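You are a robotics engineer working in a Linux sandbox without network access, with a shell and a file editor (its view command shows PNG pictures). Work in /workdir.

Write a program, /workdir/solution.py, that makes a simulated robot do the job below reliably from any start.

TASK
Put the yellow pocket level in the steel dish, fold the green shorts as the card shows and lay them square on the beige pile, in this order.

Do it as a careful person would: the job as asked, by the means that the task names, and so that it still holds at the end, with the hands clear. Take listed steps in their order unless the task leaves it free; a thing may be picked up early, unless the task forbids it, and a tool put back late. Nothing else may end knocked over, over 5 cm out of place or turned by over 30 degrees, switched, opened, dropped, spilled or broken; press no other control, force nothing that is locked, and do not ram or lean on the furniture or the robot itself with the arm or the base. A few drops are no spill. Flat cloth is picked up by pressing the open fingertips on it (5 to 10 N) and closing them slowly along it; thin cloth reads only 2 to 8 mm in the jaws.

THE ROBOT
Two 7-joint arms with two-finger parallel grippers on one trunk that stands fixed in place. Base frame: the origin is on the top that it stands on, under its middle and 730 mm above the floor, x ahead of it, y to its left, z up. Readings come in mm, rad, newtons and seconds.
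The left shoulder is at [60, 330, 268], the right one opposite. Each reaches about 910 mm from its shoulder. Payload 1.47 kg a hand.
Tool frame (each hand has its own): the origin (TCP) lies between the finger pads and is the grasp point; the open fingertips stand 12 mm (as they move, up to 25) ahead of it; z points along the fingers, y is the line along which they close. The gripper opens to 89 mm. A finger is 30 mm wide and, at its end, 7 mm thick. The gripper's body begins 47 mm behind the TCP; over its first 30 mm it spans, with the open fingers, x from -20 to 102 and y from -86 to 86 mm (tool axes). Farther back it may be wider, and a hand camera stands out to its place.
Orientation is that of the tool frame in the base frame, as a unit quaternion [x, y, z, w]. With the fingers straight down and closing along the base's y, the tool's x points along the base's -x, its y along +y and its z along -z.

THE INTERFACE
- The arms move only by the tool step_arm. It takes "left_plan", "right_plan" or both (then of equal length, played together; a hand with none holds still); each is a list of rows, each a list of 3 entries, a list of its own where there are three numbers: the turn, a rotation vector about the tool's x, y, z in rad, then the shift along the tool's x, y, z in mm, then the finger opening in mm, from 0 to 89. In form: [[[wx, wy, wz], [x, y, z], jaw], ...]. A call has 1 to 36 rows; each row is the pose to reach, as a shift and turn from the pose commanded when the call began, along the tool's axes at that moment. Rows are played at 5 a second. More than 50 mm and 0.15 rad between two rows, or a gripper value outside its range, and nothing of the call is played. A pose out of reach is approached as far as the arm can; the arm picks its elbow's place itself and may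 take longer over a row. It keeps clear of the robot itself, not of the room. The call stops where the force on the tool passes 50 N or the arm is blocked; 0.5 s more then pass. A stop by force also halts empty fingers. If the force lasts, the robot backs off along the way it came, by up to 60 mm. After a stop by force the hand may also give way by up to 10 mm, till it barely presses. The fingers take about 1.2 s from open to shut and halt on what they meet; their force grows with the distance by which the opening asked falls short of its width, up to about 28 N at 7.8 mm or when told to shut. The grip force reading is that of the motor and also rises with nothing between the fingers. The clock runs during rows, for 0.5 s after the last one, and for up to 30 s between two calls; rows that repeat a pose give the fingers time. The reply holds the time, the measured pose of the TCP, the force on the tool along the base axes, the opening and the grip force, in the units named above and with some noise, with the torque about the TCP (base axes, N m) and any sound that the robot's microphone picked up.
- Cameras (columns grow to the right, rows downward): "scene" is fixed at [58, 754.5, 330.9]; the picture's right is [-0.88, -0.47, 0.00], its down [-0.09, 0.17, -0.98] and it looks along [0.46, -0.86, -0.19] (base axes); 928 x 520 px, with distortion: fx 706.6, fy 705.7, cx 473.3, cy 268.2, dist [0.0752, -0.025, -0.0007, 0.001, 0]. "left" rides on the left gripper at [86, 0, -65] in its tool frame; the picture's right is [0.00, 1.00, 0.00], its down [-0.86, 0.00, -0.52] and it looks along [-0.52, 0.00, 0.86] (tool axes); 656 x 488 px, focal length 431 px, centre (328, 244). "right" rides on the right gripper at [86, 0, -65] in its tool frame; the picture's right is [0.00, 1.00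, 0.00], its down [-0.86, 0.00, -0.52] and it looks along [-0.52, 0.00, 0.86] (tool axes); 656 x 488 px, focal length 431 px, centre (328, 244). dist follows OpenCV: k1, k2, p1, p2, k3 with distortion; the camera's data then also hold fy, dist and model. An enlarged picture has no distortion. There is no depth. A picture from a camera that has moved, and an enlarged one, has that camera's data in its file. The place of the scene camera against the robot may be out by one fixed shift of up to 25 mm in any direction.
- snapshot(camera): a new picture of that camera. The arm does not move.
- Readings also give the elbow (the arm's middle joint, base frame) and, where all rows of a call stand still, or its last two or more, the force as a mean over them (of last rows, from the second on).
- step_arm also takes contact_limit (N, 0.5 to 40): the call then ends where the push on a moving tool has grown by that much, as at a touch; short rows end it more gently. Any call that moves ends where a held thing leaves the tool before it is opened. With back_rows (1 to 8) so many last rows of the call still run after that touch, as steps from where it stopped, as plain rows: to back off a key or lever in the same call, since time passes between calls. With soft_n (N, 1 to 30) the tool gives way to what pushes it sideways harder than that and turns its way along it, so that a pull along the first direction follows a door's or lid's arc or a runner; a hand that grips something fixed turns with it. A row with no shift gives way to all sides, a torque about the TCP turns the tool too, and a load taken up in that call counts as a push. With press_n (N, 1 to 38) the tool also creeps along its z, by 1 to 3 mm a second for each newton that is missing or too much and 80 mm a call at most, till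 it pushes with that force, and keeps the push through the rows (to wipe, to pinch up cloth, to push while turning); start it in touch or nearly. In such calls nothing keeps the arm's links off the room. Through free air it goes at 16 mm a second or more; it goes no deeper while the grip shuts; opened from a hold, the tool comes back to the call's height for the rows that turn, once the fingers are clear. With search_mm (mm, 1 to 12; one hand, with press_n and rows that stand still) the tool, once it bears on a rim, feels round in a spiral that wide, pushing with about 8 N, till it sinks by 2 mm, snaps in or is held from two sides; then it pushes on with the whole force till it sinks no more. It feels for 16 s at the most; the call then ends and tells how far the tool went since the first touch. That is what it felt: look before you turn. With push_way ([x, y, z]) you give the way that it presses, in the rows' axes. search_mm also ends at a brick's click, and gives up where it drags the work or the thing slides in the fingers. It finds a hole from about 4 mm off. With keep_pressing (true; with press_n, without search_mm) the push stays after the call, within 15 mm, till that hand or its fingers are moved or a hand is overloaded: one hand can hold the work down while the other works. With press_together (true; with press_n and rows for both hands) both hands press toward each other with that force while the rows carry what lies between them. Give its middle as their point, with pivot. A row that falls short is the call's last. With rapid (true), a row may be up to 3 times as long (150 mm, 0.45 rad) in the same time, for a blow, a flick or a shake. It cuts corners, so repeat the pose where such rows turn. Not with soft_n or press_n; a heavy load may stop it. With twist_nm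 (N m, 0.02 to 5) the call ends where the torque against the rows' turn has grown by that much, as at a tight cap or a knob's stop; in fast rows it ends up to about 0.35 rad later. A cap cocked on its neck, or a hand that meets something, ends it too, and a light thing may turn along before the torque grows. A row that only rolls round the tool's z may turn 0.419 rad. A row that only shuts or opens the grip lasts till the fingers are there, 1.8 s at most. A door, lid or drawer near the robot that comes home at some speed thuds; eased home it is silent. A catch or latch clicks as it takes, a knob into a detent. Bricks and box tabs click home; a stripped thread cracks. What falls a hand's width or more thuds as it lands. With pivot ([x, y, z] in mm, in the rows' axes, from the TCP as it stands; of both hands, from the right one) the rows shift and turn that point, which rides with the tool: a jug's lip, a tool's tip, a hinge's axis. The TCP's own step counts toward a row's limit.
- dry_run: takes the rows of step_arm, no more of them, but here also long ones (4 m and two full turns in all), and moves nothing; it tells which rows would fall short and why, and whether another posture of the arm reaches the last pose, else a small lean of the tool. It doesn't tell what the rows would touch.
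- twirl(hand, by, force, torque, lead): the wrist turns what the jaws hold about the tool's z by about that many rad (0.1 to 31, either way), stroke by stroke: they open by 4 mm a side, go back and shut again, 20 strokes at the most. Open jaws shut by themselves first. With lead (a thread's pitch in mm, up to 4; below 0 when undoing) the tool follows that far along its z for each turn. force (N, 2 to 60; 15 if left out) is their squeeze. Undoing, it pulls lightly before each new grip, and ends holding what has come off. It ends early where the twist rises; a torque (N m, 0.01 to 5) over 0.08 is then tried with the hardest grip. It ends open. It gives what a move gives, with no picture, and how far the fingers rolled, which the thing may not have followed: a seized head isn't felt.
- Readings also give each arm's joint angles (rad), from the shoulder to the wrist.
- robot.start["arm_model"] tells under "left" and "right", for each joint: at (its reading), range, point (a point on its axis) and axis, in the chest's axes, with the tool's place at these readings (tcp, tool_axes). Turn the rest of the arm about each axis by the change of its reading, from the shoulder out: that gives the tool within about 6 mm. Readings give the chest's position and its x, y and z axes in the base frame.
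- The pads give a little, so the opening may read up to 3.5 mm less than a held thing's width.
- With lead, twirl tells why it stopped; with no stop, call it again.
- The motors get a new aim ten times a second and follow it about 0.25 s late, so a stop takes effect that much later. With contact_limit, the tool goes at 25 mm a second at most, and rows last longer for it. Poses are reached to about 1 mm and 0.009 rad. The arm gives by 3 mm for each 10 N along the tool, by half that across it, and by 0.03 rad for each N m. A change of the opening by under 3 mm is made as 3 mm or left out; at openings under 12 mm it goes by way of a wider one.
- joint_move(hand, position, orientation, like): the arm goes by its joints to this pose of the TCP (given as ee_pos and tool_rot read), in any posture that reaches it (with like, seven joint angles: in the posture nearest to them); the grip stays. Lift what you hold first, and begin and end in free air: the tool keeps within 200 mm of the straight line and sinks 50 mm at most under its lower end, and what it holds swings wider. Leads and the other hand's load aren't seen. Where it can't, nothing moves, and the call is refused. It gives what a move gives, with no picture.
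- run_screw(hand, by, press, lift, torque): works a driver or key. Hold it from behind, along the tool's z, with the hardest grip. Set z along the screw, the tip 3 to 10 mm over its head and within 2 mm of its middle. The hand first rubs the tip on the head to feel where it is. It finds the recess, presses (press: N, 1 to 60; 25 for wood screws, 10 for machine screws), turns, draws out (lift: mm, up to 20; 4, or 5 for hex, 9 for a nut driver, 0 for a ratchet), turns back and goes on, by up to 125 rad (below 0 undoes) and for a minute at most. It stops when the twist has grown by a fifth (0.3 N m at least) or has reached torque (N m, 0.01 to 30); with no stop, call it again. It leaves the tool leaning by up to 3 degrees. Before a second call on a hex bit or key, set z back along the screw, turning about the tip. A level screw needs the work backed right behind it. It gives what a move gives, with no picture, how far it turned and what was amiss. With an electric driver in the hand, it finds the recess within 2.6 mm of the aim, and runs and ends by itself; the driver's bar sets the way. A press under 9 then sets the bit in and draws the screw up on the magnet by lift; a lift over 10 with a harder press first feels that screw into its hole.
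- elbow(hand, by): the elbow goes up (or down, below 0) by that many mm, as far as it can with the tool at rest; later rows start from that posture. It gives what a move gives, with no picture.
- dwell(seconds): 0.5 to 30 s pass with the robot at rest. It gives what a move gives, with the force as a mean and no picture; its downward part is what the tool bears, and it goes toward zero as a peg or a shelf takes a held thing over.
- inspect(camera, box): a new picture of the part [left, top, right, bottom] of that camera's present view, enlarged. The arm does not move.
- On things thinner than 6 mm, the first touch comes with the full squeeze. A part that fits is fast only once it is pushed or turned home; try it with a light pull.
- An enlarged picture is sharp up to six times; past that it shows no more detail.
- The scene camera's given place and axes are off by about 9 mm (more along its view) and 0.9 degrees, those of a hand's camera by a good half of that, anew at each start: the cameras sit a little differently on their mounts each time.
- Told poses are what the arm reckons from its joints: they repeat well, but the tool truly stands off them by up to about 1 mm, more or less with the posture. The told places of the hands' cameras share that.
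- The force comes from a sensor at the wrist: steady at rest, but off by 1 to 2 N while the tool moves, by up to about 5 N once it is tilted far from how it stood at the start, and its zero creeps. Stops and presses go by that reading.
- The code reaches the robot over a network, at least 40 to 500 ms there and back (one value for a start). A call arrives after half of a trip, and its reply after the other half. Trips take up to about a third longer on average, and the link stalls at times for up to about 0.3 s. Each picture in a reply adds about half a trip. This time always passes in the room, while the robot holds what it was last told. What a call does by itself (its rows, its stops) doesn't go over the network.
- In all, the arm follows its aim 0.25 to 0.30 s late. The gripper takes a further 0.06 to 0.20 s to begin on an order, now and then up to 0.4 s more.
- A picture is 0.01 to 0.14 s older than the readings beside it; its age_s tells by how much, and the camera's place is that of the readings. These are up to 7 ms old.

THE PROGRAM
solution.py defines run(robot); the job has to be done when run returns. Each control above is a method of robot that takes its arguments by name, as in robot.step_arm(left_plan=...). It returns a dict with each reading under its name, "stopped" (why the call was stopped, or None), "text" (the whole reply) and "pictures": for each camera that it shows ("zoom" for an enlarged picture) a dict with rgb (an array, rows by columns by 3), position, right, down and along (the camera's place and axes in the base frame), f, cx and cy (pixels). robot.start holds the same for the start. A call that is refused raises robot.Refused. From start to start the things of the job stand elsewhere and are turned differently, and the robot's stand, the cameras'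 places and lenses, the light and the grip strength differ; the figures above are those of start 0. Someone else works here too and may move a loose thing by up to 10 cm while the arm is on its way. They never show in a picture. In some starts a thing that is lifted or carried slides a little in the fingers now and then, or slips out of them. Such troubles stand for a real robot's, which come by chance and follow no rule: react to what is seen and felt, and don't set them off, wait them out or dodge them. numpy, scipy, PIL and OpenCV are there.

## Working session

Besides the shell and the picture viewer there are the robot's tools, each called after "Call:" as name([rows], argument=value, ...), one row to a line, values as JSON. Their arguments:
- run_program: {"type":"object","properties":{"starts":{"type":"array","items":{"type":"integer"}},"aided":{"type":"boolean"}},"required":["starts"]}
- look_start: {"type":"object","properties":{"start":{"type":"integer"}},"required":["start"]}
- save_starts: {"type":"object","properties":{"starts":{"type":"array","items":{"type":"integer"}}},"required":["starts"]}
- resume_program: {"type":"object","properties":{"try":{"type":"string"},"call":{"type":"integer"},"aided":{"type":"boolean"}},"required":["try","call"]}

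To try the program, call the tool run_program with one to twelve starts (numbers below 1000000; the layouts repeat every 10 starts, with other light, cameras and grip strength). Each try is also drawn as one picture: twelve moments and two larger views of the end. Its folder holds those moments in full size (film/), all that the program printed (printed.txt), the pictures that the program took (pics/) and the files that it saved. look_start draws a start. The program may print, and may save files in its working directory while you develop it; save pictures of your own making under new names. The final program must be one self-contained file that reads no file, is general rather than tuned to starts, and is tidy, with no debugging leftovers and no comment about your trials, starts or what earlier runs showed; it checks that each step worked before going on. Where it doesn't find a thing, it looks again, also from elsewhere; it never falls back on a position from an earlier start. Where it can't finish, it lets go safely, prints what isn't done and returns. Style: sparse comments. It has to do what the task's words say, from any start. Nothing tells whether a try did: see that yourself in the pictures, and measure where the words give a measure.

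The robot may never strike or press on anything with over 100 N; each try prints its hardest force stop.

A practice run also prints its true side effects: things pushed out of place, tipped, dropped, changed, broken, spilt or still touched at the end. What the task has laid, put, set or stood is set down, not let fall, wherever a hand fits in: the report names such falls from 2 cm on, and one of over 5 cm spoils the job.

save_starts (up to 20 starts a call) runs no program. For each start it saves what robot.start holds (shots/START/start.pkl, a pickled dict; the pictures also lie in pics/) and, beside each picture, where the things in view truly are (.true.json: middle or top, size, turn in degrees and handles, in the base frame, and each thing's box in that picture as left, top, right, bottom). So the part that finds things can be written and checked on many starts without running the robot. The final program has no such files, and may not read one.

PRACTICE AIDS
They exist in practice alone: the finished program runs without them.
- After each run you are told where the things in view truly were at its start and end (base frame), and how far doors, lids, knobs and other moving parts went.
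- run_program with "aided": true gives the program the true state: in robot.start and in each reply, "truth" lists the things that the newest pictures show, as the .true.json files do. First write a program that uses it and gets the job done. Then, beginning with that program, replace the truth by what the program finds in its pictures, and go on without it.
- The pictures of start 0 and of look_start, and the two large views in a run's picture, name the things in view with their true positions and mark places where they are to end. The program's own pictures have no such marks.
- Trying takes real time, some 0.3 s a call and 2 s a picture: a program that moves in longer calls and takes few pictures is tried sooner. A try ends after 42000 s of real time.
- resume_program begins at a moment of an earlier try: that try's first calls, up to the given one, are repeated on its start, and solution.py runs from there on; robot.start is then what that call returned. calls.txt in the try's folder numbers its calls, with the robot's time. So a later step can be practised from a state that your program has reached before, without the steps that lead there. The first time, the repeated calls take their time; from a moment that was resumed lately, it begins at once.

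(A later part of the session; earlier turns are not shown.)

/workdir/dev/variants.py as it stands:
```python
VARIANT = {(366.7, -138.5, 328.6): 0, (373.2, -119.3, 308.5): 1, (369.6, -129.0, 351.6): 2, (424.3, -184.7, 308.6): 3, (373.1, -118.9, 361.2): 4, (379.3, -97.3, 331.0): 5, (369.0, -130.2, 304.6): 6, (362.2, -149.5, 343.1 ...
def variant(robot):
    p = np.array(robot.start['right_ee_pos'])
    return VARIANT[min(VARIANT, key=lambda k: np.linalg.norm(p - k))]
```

View /workdir/tmp/a.png

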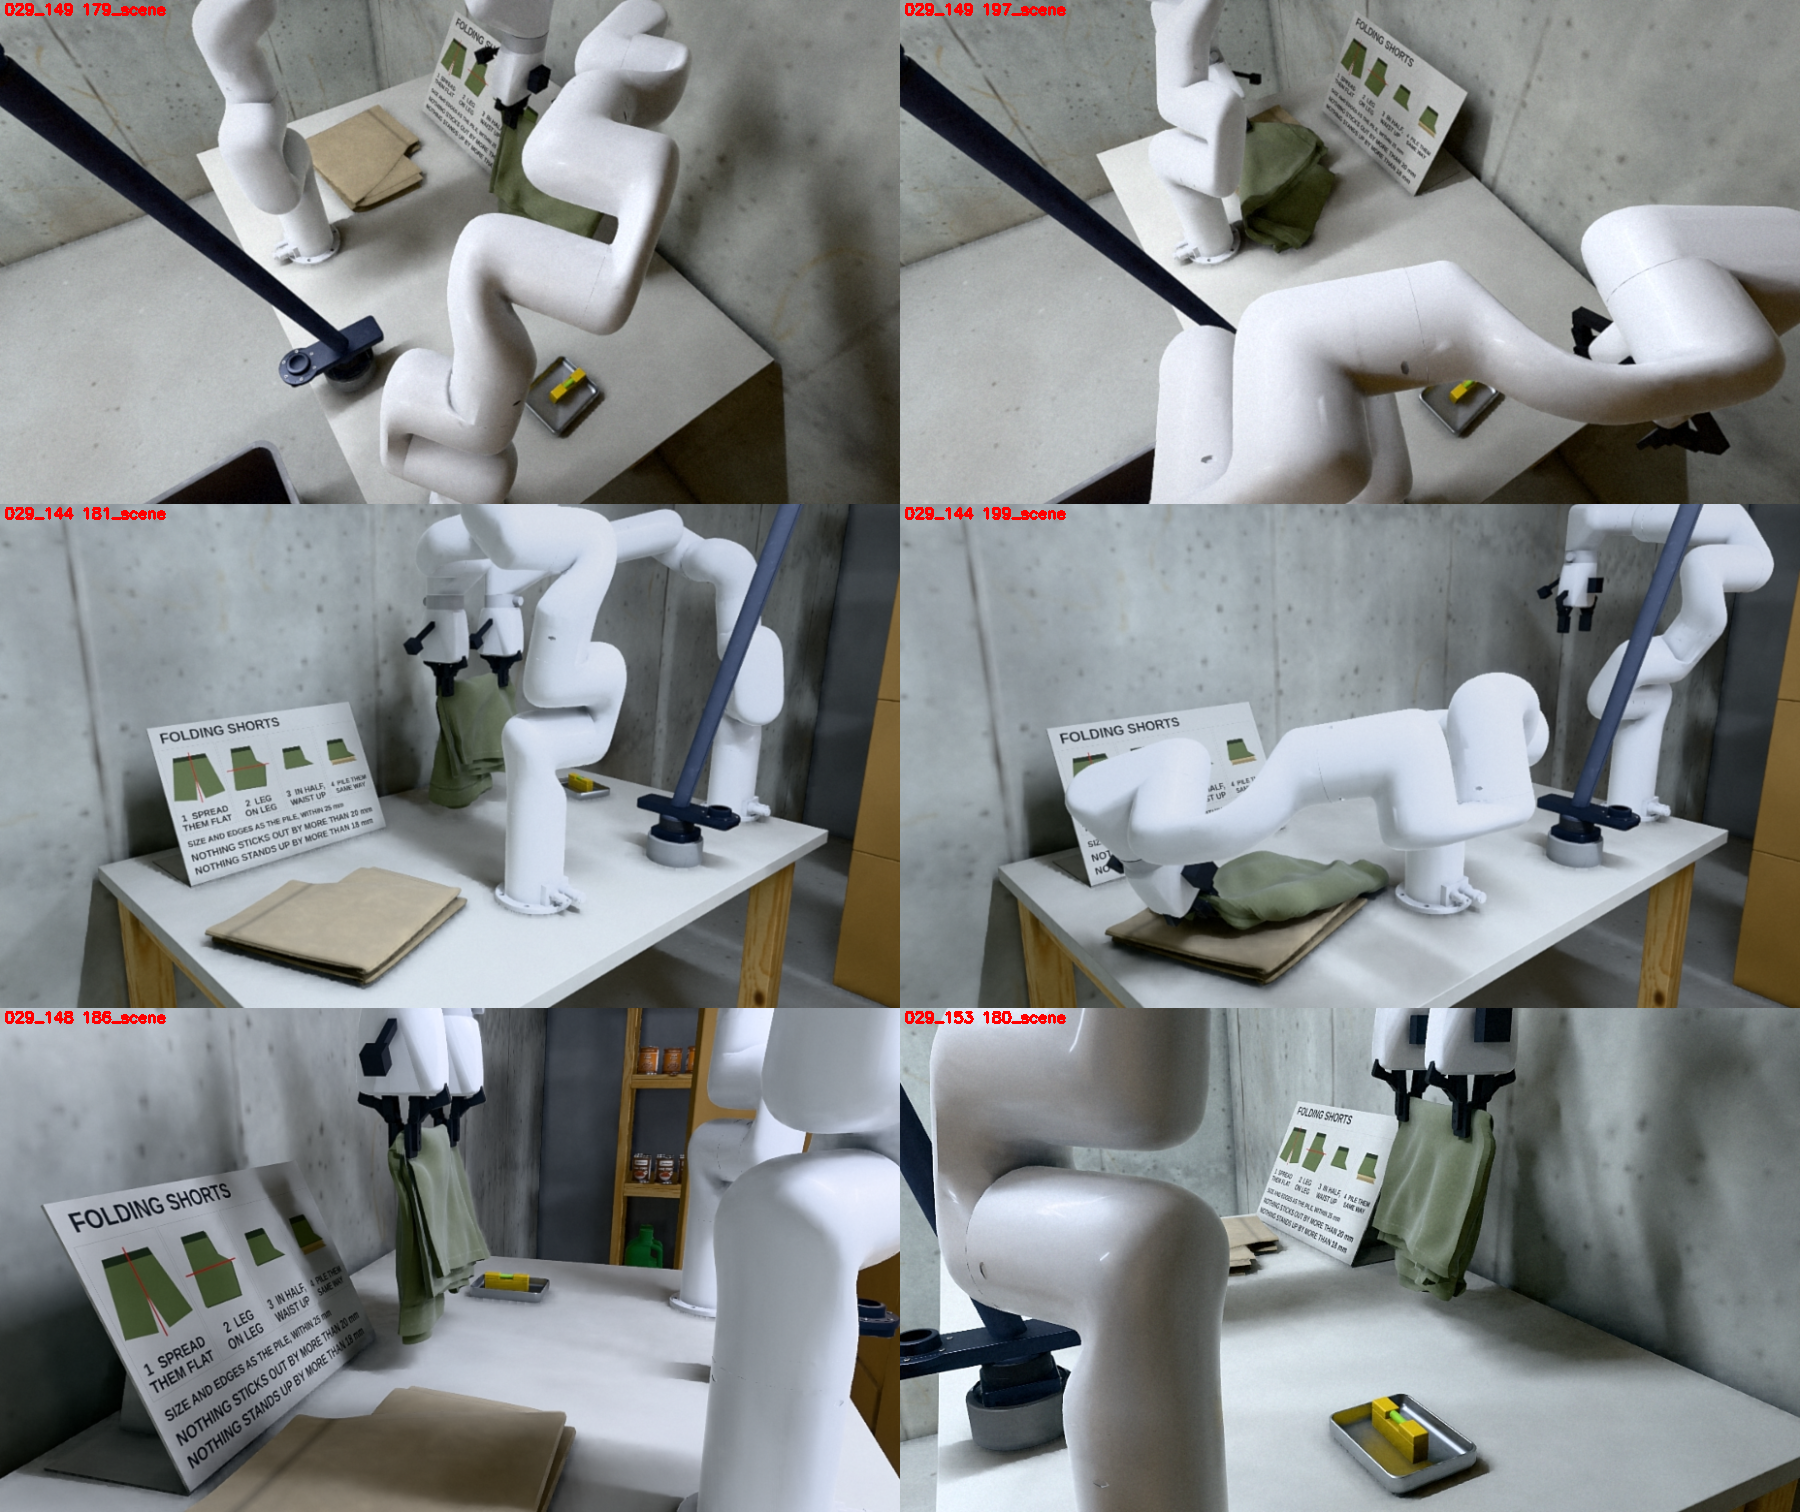

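```bash
cd /workdir; ls; wc -l src/*; cat build.py; ls runs | tail -30
```

```text
__pycache__
build.py
dev
pics
runs
shots
solution.py
src
start0
tmp
  138 src/a_geo.py
  158 src/b_see.py
  105 src/c_cloth.py
  233 src/d_arms.py
  194 src/e_site.py
  562 src/f_job.py
    6 src/variants.py
  119 src/z_dev.py
 1515 total
import sys,re,ast
parts=['a_geo','b_see','c_cloth','d_arms','e_site','f_job']
s=''.join(open(f'/workdir/src/{p}.py').read() for p in parts)
mode=sys.argv[1]
if mode=='final':
    s=''.join(l for l in s.splitlines(True) if not l.rstrip().endswith('#dev'))
    assert not re.search(r'\bV\.get|GHOST|pressing\(|\blog\(',s.replace('np.log(','')), re.findall(r'.*(?:V\.get|GHOST|pressing\(|[^.]\blog\().*',s)
else:
    s+=open('/workdir/src/z_dev.py').read()+open('/workdir/src/variants.py').read()
    if mode=='ghost': s=s.replace('\nGHOST = False','\nGHOST = True').replace('\nATTEMPTS = 2','\nATTEMPTS = 1')
ast.parse(s)
open('/workdir/solution.py','w').write(s); print('ok',len(s.splitlines()))
026_start120
026_start121
026_start122
026_start123
026_start124
026_start125
026_start126
026_start127
026_start128
026_start129
026_start131
026_start132
028_start140
028_start141
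028_start143
028_start144
028_start145
028_start149
029_start140
029_start141
029_start142
029_start143
029_start144
029_start145
029_start146
029_start147
029_start148
029_start149
029_start153
029_start154
```

```bash
cd /workdir; cat src/f_job.py
```

```text
# The job

Grip = namedtuple("Grip", "point heading jaw")
SURVEY = (("right", (300, -330)), ("left", (330, 80)), ("left", (300, 560)))
SEARCH = (("right", (200, -200)), ("right", (260, -580)), ("left", (430, 330)), ("left", (200, 680)), ("right", (440, -120)))


def fingertips(jaw):
    """How far the fingertips stand ahead of the TCP."""
    return 25 - 13 * (jaw / OPEN) ** 2


def at_edge(frame, point, z, tilt, gap):
    """The pose of a hand that leans outward over the shorts' left edge, with its inner fingertip at a point of theirs."""
    R = swung(tool(frame.yaw), way(frame.yaw - 90), tilt)
    return at(frame.out(point), z) - fingertips(gap) * R[:, 2] - gap / 2 * R[:, 1], R


def astride(frame, point, z, step, jaw):
    """The same, with the outer fingertip lower by `step`."""
    gap = max(jaw, 22)
    return *at_edge(frame, point, z, np.degrees(np.arcsin(step / (gap + 7))), gap), jaw


def heap_middle(view):
    heap = shorts_in(view, 30)
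    return None if heap is None else middle(heap)


def level_middle(view):
    level = find_level(view)
    return level and level.origin


class Job:
    def __init__(self, robot):
        self.arms = Arms(robot)
        self.site = self.level = self.shorts_at = self.view = None

    def travel(self, goal):
        """Parks the idle hand and takes the others to their goals."""
        idle = {hand: parking(hand) for hand in HANDS if hand not in goal and not self.arms.holds(hand)}
        self.arms.travel({**idle, **goal})

    def look_down(self, xy, hand=None, height=660, heading=0):
        hand = hand or ("left" if xy[1] > -110 else "right")
        self.travel({hand: (*aimed(at(xy, height), heading), OPEN)})
        self.view = self.arms.look(hand)
        return self.view

    def calibrate(self, hand, xy, locate):
        """Finds how a camera sits on its mount, from one thing seen with the hand turned two ways."""
        views = [self.look_down(xy, hand, 580, heading) for heading in (-SIDE[hand] * 90, 0)]
        places = [locate(view) for view in views]
        if all(place is not None for place in places):
            shift = np.linalg.solve((views[0].R[:2, :2] - views[1].R[:2, :2]).T, places[1] - places[0])
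            log("calibrate", hand, shift, places, [v.pos for v in views])  #dev
            if norm(shift) < 18:
                self.arms.camera_shift[hand] += shift

    def survey(self):
        views, card, dish, pile = [], None, None, None
        for hand, xy in SURVEY + SEARCH:
            view = self.look_down(xy, hand)
            views.append(view)
            self.level = self.level or find_level(view)
            pile = pile or find_pile(view)
            dish = dish or find_dish(view, xy, 330)
            if self.shorts_at is None:
                self.shorts_at = heap_middle(view)
            if len(views) >= len(SURVEY):
                card = card or find_card(views[1:])
            if card and dish and pile and self.level and self.shorts_at is not None:
                break
        log("survey", *map(fs, (card, dish, pile, self.level)), self.shorts_at)  #dev
        if not (card and dish and pile):
            raise Trouble("the card, the dish and the pile were not all found")
        self.site = Site(self.arms.chain, card, dish, pile)
        if self.shorts_at is not None:
            self.calibrate("left", np.clip(self.shorts_at, [310, 0], [380, 200]), heap_middle)
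        if self.level:
            self.calibrate("right", np.clip(self.level.origin, [290, -450], [400, -150]), level_middle)

    # The level

    def seek(self, find, near, height):
        """Looks for a thing where it was last seen, then all over the table."""
        spots = [(None, np.maximum(near.origin, [260, -900]), height)] if near else []
        for hand, xy, z in spots + [(hand, xy, 660) for hand, xy in SURVEY[:2] + SEARCH]:
            found = find(self.look_down(xy, hand, z), xy)
            if found:
                return found
        return None

    def level_is_in(self):
        dish = self.seek(lambda view, xy: find_dish(view, xy, 260), self.site.dish, 470)
        if not dish:
            raise Trouble("the dish is not to be seen")
        self.site.dish = dish
        self.level = find_level(self.view) or self.seek(lambda view, xy: find_level(view), self.level, 470)
        if not self.level:
            raise Trouble("the level is not to be seen")
        ends = self.level.out([[32, 0], [-32, 0]])
        log("level", fs(self.level), "dish", fs(dish), dish.beyond(ends, DISH)); tr(self, "level", "dish")  #dev
        return (dish.beyond(ends, DISH) < -2).all()

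    def level_grip(self, heading):
        """The grip nearest the level's middle with both fingers on its side of the dish's rim, and the height for it."""
        level, dish = self.level, self.site.dish
        heading = min((level.yaw, level.yaw + 180), key=lambda h: abs(wrap(h - heading)))
        outside = np.sign(dish.beyond(level.origin, DISH))
        best = 6.0, Grip(level.origin, heading, 44), 47.0
        for shift in (0, 12, -12, 24, -24):
            for jaw in (48, 32):
                pads = [(shift + x, side * (jaw / 2 + y)) for x in (-15, 0, 15) for y in (0, 7) for side in (1, -1)]
                room = min((outside * dish.beyond(level.out(pads), DISH)).min(), 14) + 0.1 * (jaw - abs(shift))
                if room > best[0]:
                    best = room, Grip(level.out([shift, 0]), heading, jaw), 29.0
        return best[1:]

    def level_way(self, hand, grip, z):
        """The goals that lift the level, carry it over the dish and set it down."""
        dish, shift = self.site.dish, (grip.point - self.level.origin) @ way(grip.heading)
        headings = sorted(dish.yaw + np.array([0, 180, 90, -90]),
                          key=lambda h: abs(self.arms.chain[hand].spin(dish.origin, h)) + 400 * abs(way(h) @ dish.axes[1]))
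        held = self.arms.chain[hand].leaning(at(grip.point, z), tool(grip.heading))
        for heading in headings:
            spot, R = dish.origin + shift * way(heading), turn("z", heading - grip.heading) @ held
            goals = [{hand: (at(grip.point, z + 51), held)}, {hand: (at(spot, z + 51), R)}, {hand: (at(spot, z + 3),)}]
            if self.arms.reaches({hand: (at(grip.point, z), tool(grip.heading))}, *goals):
                return goals
        raise Trouble("the hand can't take the level to the dish")

    def over_level(self):
        """Brings a hand over the level from where it can take it to the dish."""
        chains, level = self.arms.chain, self.level
        for hand in sorted(HANDS, key=lambda h: max(norm(f.origin - chains[h].shoulder[:2]) for f in (level, self.site.dish))):
            for heading in sorted((level.yaw, level.yaw + 180), key=lambda h: abs(chains[hand].spin(level.origin, h))):
                grip, z = self.level_grip(heading)
                with suppress(Trouble):
                    self.hover({hand: grip._replace(jaw=OPEN)}, 130)
                    self.level_way(hand, grip, z)
                    return hand, heading
        raise Trouble("no hand reaches the level")

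    def move_level(self, slack):
        """Takes the level to the dish, or back again if it comes to rest on the rim."""
        arms = self.arms
        for _ in range(4):
            hand, heading = self.over_level()
            seen, before = find_level(arms.look(hand)), self.level
            if not seen:
                return
            self.level = seen
            if norm(seen.origin - before.origin) < 20:
                break
        grip, z = self.level_grip(heading)
        lift, across, down = self.level_way(hand, grip, z)
        if not arms.go({hand: (at(grip.point, 64), tool(grip.heading), grip.jaw)}, hold=1):
            return
        arms.lower(hand, z, 6)
        if arms.pos(hand)[2] < z + 8:
            arms.go({hand: (None, None, 0)}, hold=1)
        note(self, "level gripped")  #dev
        if 12 < arms.gap(hand) < 38 and arms.holds(hand):
            arms.go(lift, across, step=30, hold=1)
            if arms.gap(hand) > 12:
                arms.lower(hand, down[hand][0][2], 4)
            if arms.gap(hand) > 12 and arms.pos(hand)[2] > z + 13 + slack:
                arms.go(across, lift, step=30, hold=1)
                arms.lower(hand, z, 4)
            self.level = Frame(arms.pos(hand), 0)
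        note(self, "level carried")  #dev
        arms.go({hand: (None, None, max(arms.gap(hand), 18) + 14)}, {hand: (arms.pos(hand) + [0, 0, 60],)})

    def put_level(self):
        for slack in (0, 0, 5, 10, 10, 10):
            if self.level_is_in():
                return
            self.move_level(slack)
        if not self.level_is_in():
            raise Trouble("the level won't go into the dish")

    # Handling cloth

    def hover(self, grips, height=170):
        self.travel({hand: (at(grip.point, height), tool(grip.heading), grip.jaw) for hand, grip in grips.items()})
        if not self.arms.ready_for({hand: (at(grip.point, self.site.floor(grip.point) + 28),) for hand, grip in grips.items()}):
            raise Trouble("the hands can't get down to their grips")

    def hover_any(self, choices, height=170):
        """Goes to the first of several sets of grips that the hands can get to."""
        for grips in choices:
            with suppress(Trouble):
                self.hover(grips, height)
                return grips
        raise Trouble("the hands can't get to their grips")

    def touch(self, grips, press, thick=0):
        """Sets the fingertips down on cloth."""
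        arms = self.arms
        low = {hand: (at(g.point, self.site.floor(g.point) + fingertips(g.jaw) + 11 + thick), tool(g.heading), g.jaw) for hand, g in grips.items()}
        arms.go({hand: (p + [0, 0, 48], R, jaw) for hand, (p, R, jaw) in low.items()}, low)
        self.bear(list(grips), press)

    def bear(self, hands, press, share=0.6):
        arms = self.arms
        if GHOST: return  #dev
        for _ in range(3):
            arms.play({hand: [(*arms.told[hand], arms.jaw[hand])] * 3 for hand in hands}, press_n=press)
            note(self, "touch")  #dev
            if all(arms.force(hand)[2] > share * press for hand in hands):
                break

    def pinch(self, grips, press=8, thick=0):
        arms = self.arms
        for _ in range(2):
            self.touch(grips, press, thick)
            rows = {}
            for hand, grip in grips.items():
                p, R = arms.told[hand]
                jaws = [*np.linspace(grip.jaw, 14, 8)[1:], 0, 0, 0]
                rows[hand] = [(p + 0.6 * (k % 2 == 0) * R[:, 0], R, jaw) for k, jaw in enumerate(jaws)]
            if GHOST: arms.play(rows); return  #dev
            arms.play(rows, press_n=press)
            note(self, "pinched")  #dev
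            grips = {hand: grip for hand, grip in grips.items() if not arms.holds(hand)}
            if not grips:
                return
            arms.go({hand: (arms.pos(hand) + [0, 0, 45],) for hand in grips})
            grips = {hand: grip._replace(jaw=min(grip.jaw + 14, OPEN)) for hand, grip in grips.items()}
            press += 2
        raise Trouble("the fingers caught no cloth")

    def handiest(self, grip):
        """A grip for either hand and either way round, the easiest first."""
        choices = []
        for hand in HANDS:
            chain = self.arms.chain[hand]
            for spin in (chain.spin(grip.point, grip.heading + flip) for flip in (0, 180)):
                heading = chain.bearing(grip.point) + spin
                choices.append((self.site.strain(hand, grip.point, heading) + abs(spin) / 200, {hand: grip._replace(heading=heading)}))
        return [grips for _, grips in sorted(choices, key=lambda choice: choice[0])]

    def stroke(self, grip, shift, press, by=0.0, thick=0):
        """Slides cloth along under the fingertips."""
        arms = self.arms
        (hand, grip), = self.hover_any(self.handiest(grip), 120).items()
        self.touch({hand: grip}, press, thick)
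        arms.go({hand: (arms.pos(hand) + at(shift, 0), tool(grip.heading + by))}, step=12, hold=1, **pressing(press))
        note(self, "stroked")  #dev
        arms.go({hand: (arms.pos(hand) + [0, 0, 45],)})

    def goals(self, frame, stations):
        arms = self.arms
        goals = [{hand: (at(frame.out(s[:2]), s[2]), tool(frame.yaw + s[3])) for hand, s in station.items()} for station in stations]
        if any(arms.pos(hand)[2] < 100 < goal[0][2] for hand, goal in goals[0].items()):
            goals.insert(0, {hand: (at(arms.pos(hand), max(arms.pos(hand)[2], 115)),) for hand in goals[0]})
        return goals

    def room_for(self, lay, frames=None):
        """The best frame in which the arms can carry out a lay."""
        tried = []
        for frame in frames or self.site.places(lay):
            if self.arms.reaches(*self.goals(frame, lay.stations)):
                return frame
            tried.append(frame)
        return tried[0]

    def carry(self, frame, stations, step=44):
        arms, goals = self.arms, self.goals(frame, stations)
        reached = arms.go(*goals, step=step, hold=1)
        note(self, "carried")  #dev
        if not all(arms.holds(hand) for hand in stations[0]):
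            raise Trouble("the cloth slipped out of the fingers")
        if not reached and any(norm(arms.pos(hand) - goal[0]) > 40 for hand, goal in goals[-1].items()):
            raise Trouble("the hands were held up")

    def spacing(self):
        return norm(self.arms.pos("left") - self.arms.pos("right"))

    def hang_and_lay(self, make_lay, span, most, step):
        """Lifts the cloth with both hands, draws them apart till it is taut, and lays it down."""
        frame = self.room_for(make_lay(most))
        self.carry(frame, make_lay(span).stations[:1])
        while span < most:
            tension = (self.arms.force("right") - self.arms.force("left")) @ unit(self.arms.pos("left") - self.arms.pos("right")) / 2
            if tension > 1.1:
                break
            span = min(span + step, most)
            self.carry(frame, make_lay(span).stations[:1])
        glance(self)  #dev
        self.carry(frame, make_lay(span).stations[1:2], 36)
        self.carry(frame, make_lay(span).stations[2:], 40)
        return frame

    def release(self, hands, jaw=44):
        arms = self.arms
        arms.go({hand: (None, None, jaw) for hand in hands}, {hand: (arms.pos(hand) - 60 * arms.told[hand][1][:, 2],) for hand in hands}, step=30)

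    def let_go(self):
        """Sets down whatever the hands hold, over free table, and lifts them."""
        arms = self.arms
        holding = [hand for hand in HANDS if arms.holds(hand)]
        if holding and self.site and any(arms.pos(hand)[2] > 120 for hand in holding):
            with suppress(Trouble):
                self.travel({})
                self.carry(self.room_for(loose_lay(holding)), loose_lay(holding).stations, 30)
        if holding:
            self.release(holding)
        arms.go({hand: (at(arms.pos(hand), max(arms.pos(hand)[2], SAFE)), None, OPEN) for hand in HANDS})

    def outline_below(self, xy, hand=None, height=680, z=6):
        outline = shorts_in(self.look_down(xy, hand, height), z)
        outline = ghost_outline(self, outline)  #dev
        if outline is None:
            raise Trouble("the shorts are not where they should be")
        return outline

    def whole_outline(self, xy, z=6, height=680):
        """Looks at the shorts till all of them are in view."""
        for spot in (xy, *(xy for _, xy in SURVEY + SEARCH)):
            for _ in range(3):
                outline = shorts_in(self.look_down(np.clip(spot, [170, -600], [420, 700]), None, height), z)
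                outline = ghost_outline(self, outline)  #dev
                if outline is None:
                    break
                self.shorts_at = spot = middle(outline)
                if self.view.shows(outline, z).mean() > 0.97:
                    break
            if outline is not None:
                return outline
        raise Trouble("the shorts are not to be seen")

    # Spreading

    def corner_grips(self, hand, corner):
        """Grips on a corner, the handiest first."""
        point, ahead, behind = corner
        if abs(ahead @ behind) < 0.6:
            grips = [Grip(point + 22 * edge + 18 * side * perp(edge), angle(edge), 54) for edge, side in ((ahead, 1), (behind, -1))]
        else:
            inward = unit(perp(ahead) - perp(behind) + ahead + behind)
            grips = [Grip(point + 27 * inward, angle(inward) + flip, 46) for flip in (0, 180)]
        return sorted(grips, key=lambda grip: abs(self.arms.chain[hand].spin(grip.point, grip.heading)))

    def closer_look(self, hand, corner):
        outline = shorts_in(self.arms.look(hand), 5, 2000)
        if GHOST: return corner  #dev
        seen = outline is not None and corner_near(outline, corner.point)
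        if not seen:
            raise Trouble("the corner is no longer there")
        log("   corner", hand, corner.point, "->", seen.point, "%.0f" % np.degrees(np.arccos(seen.ahead @ seen.behind)))  #dev
        return seen

    def take_corner(self, hand, corner):
        heading = self.hover_any({hand: grip} for grip in self.corner_grips(hand, corner))[hand].heading
        grips = self.corner_grips(hand, self.closer_look(hand, corner))
        self.pinch({hand: min(grips, key=lambda grip: abs(wrap(grip.heading - heading)))})

    def untangle(self, outline):
        """Hanging by one corner brings out the next: from the waist to one hem, then to the other, and back to the waist."""
        site = self.site
        corners = [outermost(outline, direction) for direction in (0, 40, -40, 90, -90, 180)]
        corner = next((c for c in corners if site.clear(c.point)), corners[0])
        hand = "right" if site.strain("right", corner.point) < 12 else "left"
        self.take_corner(hand, corner)
        for _ in range(3):
            other, side = OTHER[hand], SIDE[hand]
            self.travel({})
            frame = self.room_for(trail_lay(hand))
            self.carry(frame, trail_lay(hand).stations)
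            ghost(self, "T", frame, side)  #dev
            outline = self.outline_below(frame.out([0, -side * 70]), other, 480)
            keep(self, "T", outline)  #dev
            self.take_corner(other, outermost(outline, frame.yaw - side * 90))
            frame = self.hang_and_lay(lambda span: diagonal_lay(hand, span), min(self.spacing(), 480), 480, 40)
            self.release([hand])
            ghost(self, "B", frame, side)  #dev
            outline = self.outline_below(frame.out([-190, side * 40]), hand, 620)
            keep(self, "B", outline)  #dev
            if find_waist(outline, frame.yaw + 180):
                self.release([other])
                return middle(outline)
            corner = outermost(outline, frame.yaw + 180 - side * 30)
            x, y = frame.into(corner.point)
            if x < -160 and side * y > -40 and site.clear(corner.point):
                self.take_corner(hand, corner)
                frame = self.hang_and_lay(hem_lay, min(self.spacing(), 480), 480, 40)
                self.release(HANDS)
                ghost(self, "H", frame)  #dev
                return frame.out([230, 0])
            hand = other
        raise Trouble("no hem corner came free")

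    def waist_grips(self, corners):
        """Grips on the two ends of the waistband, with each camera toward the other hand."""
        chord, grips = unit(corners[1].point - corners[0].point), []
        for corner, edge, side in ((corners[0], corners[0].ahead, 1), (corners[1], corners[1].behind, -1)):
            edge = edge if side * edge @ chord > 0.75 else side * chord
            grips.append(Grip(corner.point + 22 * edge + V.get("winset", 22) * side * perp(edge), angle(edge), 56))
        return grips

    def lay_by_waist(self, corners):
        hands = HANDS if corners[0].point[1] > corners[1].point[1] else HANDS[::-1]
        self.hover(dict(zip(hands, self.waist_grips(corners))))
        corners = [self.closer_look(hand, corner) for hand, corner in zip(hands, corners)]
        self.pinch(dict(zip(hands, self.waist_grips(corners))))
        frame = self.hang_and_lay(waist_lay, min(self.spacing(), 310) - 10, 335, 12)
        self.release(HANDS)
        ghost(self, "C", frame)  #dev
        return frame

    def spread(self):
        """Returns a frame on the waistband of the flat shorts, and their inner hem corners in it."""
        outline = self.whole_outline(self.shorts_at)
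        keep(self, "A", outline)  #dev
        for _ in range(6):
            waist = next(filter(None, (find_waist(outline, direction) for direction in (0, -35, 35, 180))), None)
            if not waist or not all(self.site.clear(corner.point) for corner in waist):
                outline = self.whole_outline(self.untangle(outline))
                keep(self, "H", outline)  #dev
                continue
            frame = self.lay_by_waist(waist)
            outline = self.whole_outline(frame.out([-235, 0]))
            keep(self, "C", outline)  #dev
            waist = find_waist(outline, frame.yaw)
            if waist:
                body = Frame((waist[0].point + waist[1].point) / 2, angle(waist[1].point - waist[0].point) - 90)
                hems = inner_hems(self.view, body)
                hems = ghost_hems(hems)  #dev
                widths = np.abs([span_at(body.into(outline), x) for x in (-200, -330)])
                log("spread", fs(body), "area %.0f" % area(outline), "widths", widths.ravel(), "hems", None if hems is None else hems.ravel())  #dev
                if hems is not None and area(outline) > 155000 and widths.min() > 150:
                    return body, hems
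        raise Trouble("the shorts won't lie flat")

    # Folding

    def leg_on_leg(self, body, hems):
        """Lifts the shorts by their centre line, so that the legs hang together, and lays them down so."""
        for _ in range(2):
            (x_left, y_left), (x_right, y_right) = hems
            if y_left - y_right < 40 and abs(x_left - x_right) < 14:
                break
            side = 1 if x_left > x_right else -1
            if abs(x_left - x_right) < 14:
                side = min((side, -side), key=lambda s: self.site.strain("left", body.out(hems[::s][1] + [24, 0])) // 3)
            short, long = hems[::side]
            start, end = body.out(short + [32, side * 32]), body.out(long + [32, side * 48])
            self.stroke(Grip(start, body.yaw, 20), end - start, V.get("slide", 5))
            self.hover({"left": Grip(body.out(long + [30, 0]), body.yaw, OPEN)}, 210)
            hems = inner_hems(self.arms.look("left"), body, long[1] + side * 8)
            hems = ghost_hems(hems, True); log("   hems", None if hems is None else hems.ravel())  #dev
            if hems is None:
                raise Trouble("the hems have got out of shape")
        hem = body.out([hems[:, 0].max() + 24, hems[:, 1].mean()])
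        grips = {"left": Grip(hem, body.yaw, np.clip(hems[0, 1] - hems[1, 1] + 48, 60, OPEN)), "right": Grip(body.out([-V.get("cinset", 26), 0]), body.yaw + 180, 48)}
        self.hover(grips, 120)
        self.pinch(grips)
        frame = self.hang_and_lay(centre_lay, self.spacing() + 10, 450, 14)
        self.release(HANDS)
        ghost(self, "D", frame)  #dev
        return frame

    def halve(self, frame):
        """Lifts the shorts along the second fold and lays them down with the waist on top."""
        outline = self.whole_outline(frame.out([-10, -110]), 8, 620)
        edge = folded_edge(outline, frame.yaw)
        local = edge.into(outline)
        length, width = -local[:, 0].min(), -span_at(local, -275)[0]
        keep(self, "D", outline); log("leg on leg", fs(edge), "length %.0f width %.0f area %.0f" % (length, width, area(outline)), np.array([span_at(local, x) for x in (-30, -150, -275, -400)]).ravel())  #dev
        if not (440 < length < 535 and 215 < width < 295 and 95000 < area(outline) < 135000):
            raise Trouble("the legs don't lie on each other")
        left, right = np.array([-V.get("line", 266), -26.0]), np.array([-V.get("line", 266) - V.get("skew", 2), 42 - width])
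        grips = {hand: Grip(edge.out(point), edge.yaw + 90, V.get("djaw", 76)) for hand, point in zip(HANDS, (left, right))}
        self.hover(grips, 120)
        self.pinch(grips, 9, 6)
        lay = half_lay(np.array([25, -31]) + right - left)
        frame, stations = self.room_for(lay, self.site.landings()), lay.stations
        self.carry(frame, stations[:2], 36)
        glance(self)  #dev
        self.carry(frame, stations[2:], 40)
        self.release(HANDS)
        ghost(self, "F", frame)  #dev
        return frame

    def folded_pose(self, guess, z):
        outline = self.whole_outline(guess.out(middle(FOLDED)), z, 560)
        frame, miss = fitted(FOLDED, outline, guess)
        frame = Frame(frame.out(box_edges(outline, frame).mean(0)), frame.yaw)
        keep(self, "F", outline, frame.out(FOLDED), self.site.pile.out(FOLDED), z=z); log("folded", fs(frame), "miss %.1f" % miss, "own", np.array(misfit(outline, frame)), "pile", fs(self.site.pile), np.array(misfit(outline, self.site.pile)), "offset", self.site.pile.into(frame.origin), "box", box_edges(outline, frame).ravel(), "on pile", box_edges(outline, self.site.pile).ravel())  #dev
        if miss > 14:
            raise Trouble("the folded shorts are out of shape")
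        return frame, outline

    def scoop(self, frame, point, jaw):
        """Pins the folded shorts with one finger and sweeps the other in along the table, so that it takes every layer."""
        arms, step = self.arms, V.get("h", STACK)
        self.hover({"left": Grip(frame.out(point + [0, jaw / 2]), frame.yaw, jaw)}, 120)
        arms.go({"left": astride(frame, point, step + 45, step, jaw)}, {"left": astride(frame, point, step + 9, step, jaw)})
        self.bear(["left"], 12, 0.75)
        shift = arms.pos("left") - astride(frame, point, step, step, jaw)[0]
        log("   scoop shift", shift)  #dev
        rows = [astride(frame, point, step - 3 * (1 - now / jaw), step, now) for now in (*np.linspace(jaw, 14, 10)[1:], 0, 0, 0)]
        arms.play({"left": [(p + shift, arms.chain["left"].leaning(p, R), now) for p, R, now in rows]}, **pressing(12))
        arms.wanted["left"] = rows[-1][1]
        note(self, "scooped")  #dev
        if not arms.holds("left"):
            raise Trouble("the fingers caught no cloth")

    def pile_up(self, frame):
        arms, site = self.arms, self.site
        site.pile = find_pile(self.look_down(site.pile.out(middle(FOLDED)), "left", 560 + PILE_TOP)) or site.pile
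        frame, outline = self.folded_pose(frame, 12)
        grip, frames = site.drag(frame)
        deep = V.get("deep", 62)
        point = np.array([grip[0], span_at(frame.into(outline), grip[0])[1] - deep])
        self.scoop(frame, point, deep + 8)
        point, gap = point + [0, V.get("over", 4)], arms.gap("left")
        heights = np.interp(range(len(frames)), [0, len(frames) / 2, len(frames) - 1], [V.get("high", 70), V.get("high", 70), 68])
        arms.go(*({"left": at_edge(f, point, z, V.get("tilt", 40), gap)} for f, z in zip(frames[::2], heights[::2])), step=24, hold=1)
        note(self, "dragged"); glance(self)  #dev
        if not arms.holds("left"):
            raise Trouble("the cloth slipped out of the fingers")
        frame = frames[-1]
        if V.get("rel") == "tilt":  #dev
            arms.go({"left": (*at_edge(frame, point, PILE_TOP + 34, 40, 40), 40)}, hold=1)  #dev
            arms.go({"left": (arms.pos("left") + at(40 * way(frame.yaw + 90), 8),)}, {"left": (arms.pos("left") + at(70 * way(frame.yaw + 90), 60),)}, step=20)  #dev
        else:  #dev
         z = PILE_TOP + V.get("iron", 17)
         arms.go({"left": astride(frame, point, z, 13, 0)}, *({"left": astride(frame, point, z, 13, jaw)} for jaw in (30, 42, 54, 66)),
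                {"left": astride(frame, point + [0, deep + 20], z, 13, 66)}, {"left": astride(frame, point + [0, deep + 25], z + 60, 13, 66)}, step=20)
        note(self, "let go")  #dev
        ghost(self, "F", site.pile)  #dev
        frame, outline = self.folded_pose(site.pile, PILE_TOP + 12)
        experiments(self, frame, outline, grip)  #dev

    def fold(self):
        for _ in range(ATTEMPTS):
            try:
                return self.pile_up(self.halve(self.leg_on_leg(*self.spread())))
            except (Trouble, self.arms.robot.Refused) as why:
                print("Starting the shorts over:", why)
                log("TROUBLE", why)  #dev
                self.let_go()
        raise Trouble("the shorts are not folded neatly on the pile")


def run(robot):
    setup(robot)  #dev
    job = Job(robot)
    try:
        job.survey()
        job.put_level()
        job.fold()
        job.put_level()
    except (Trouble, robot.Refused) as why:
        print("Not done:", why)
    job.let_go()
```

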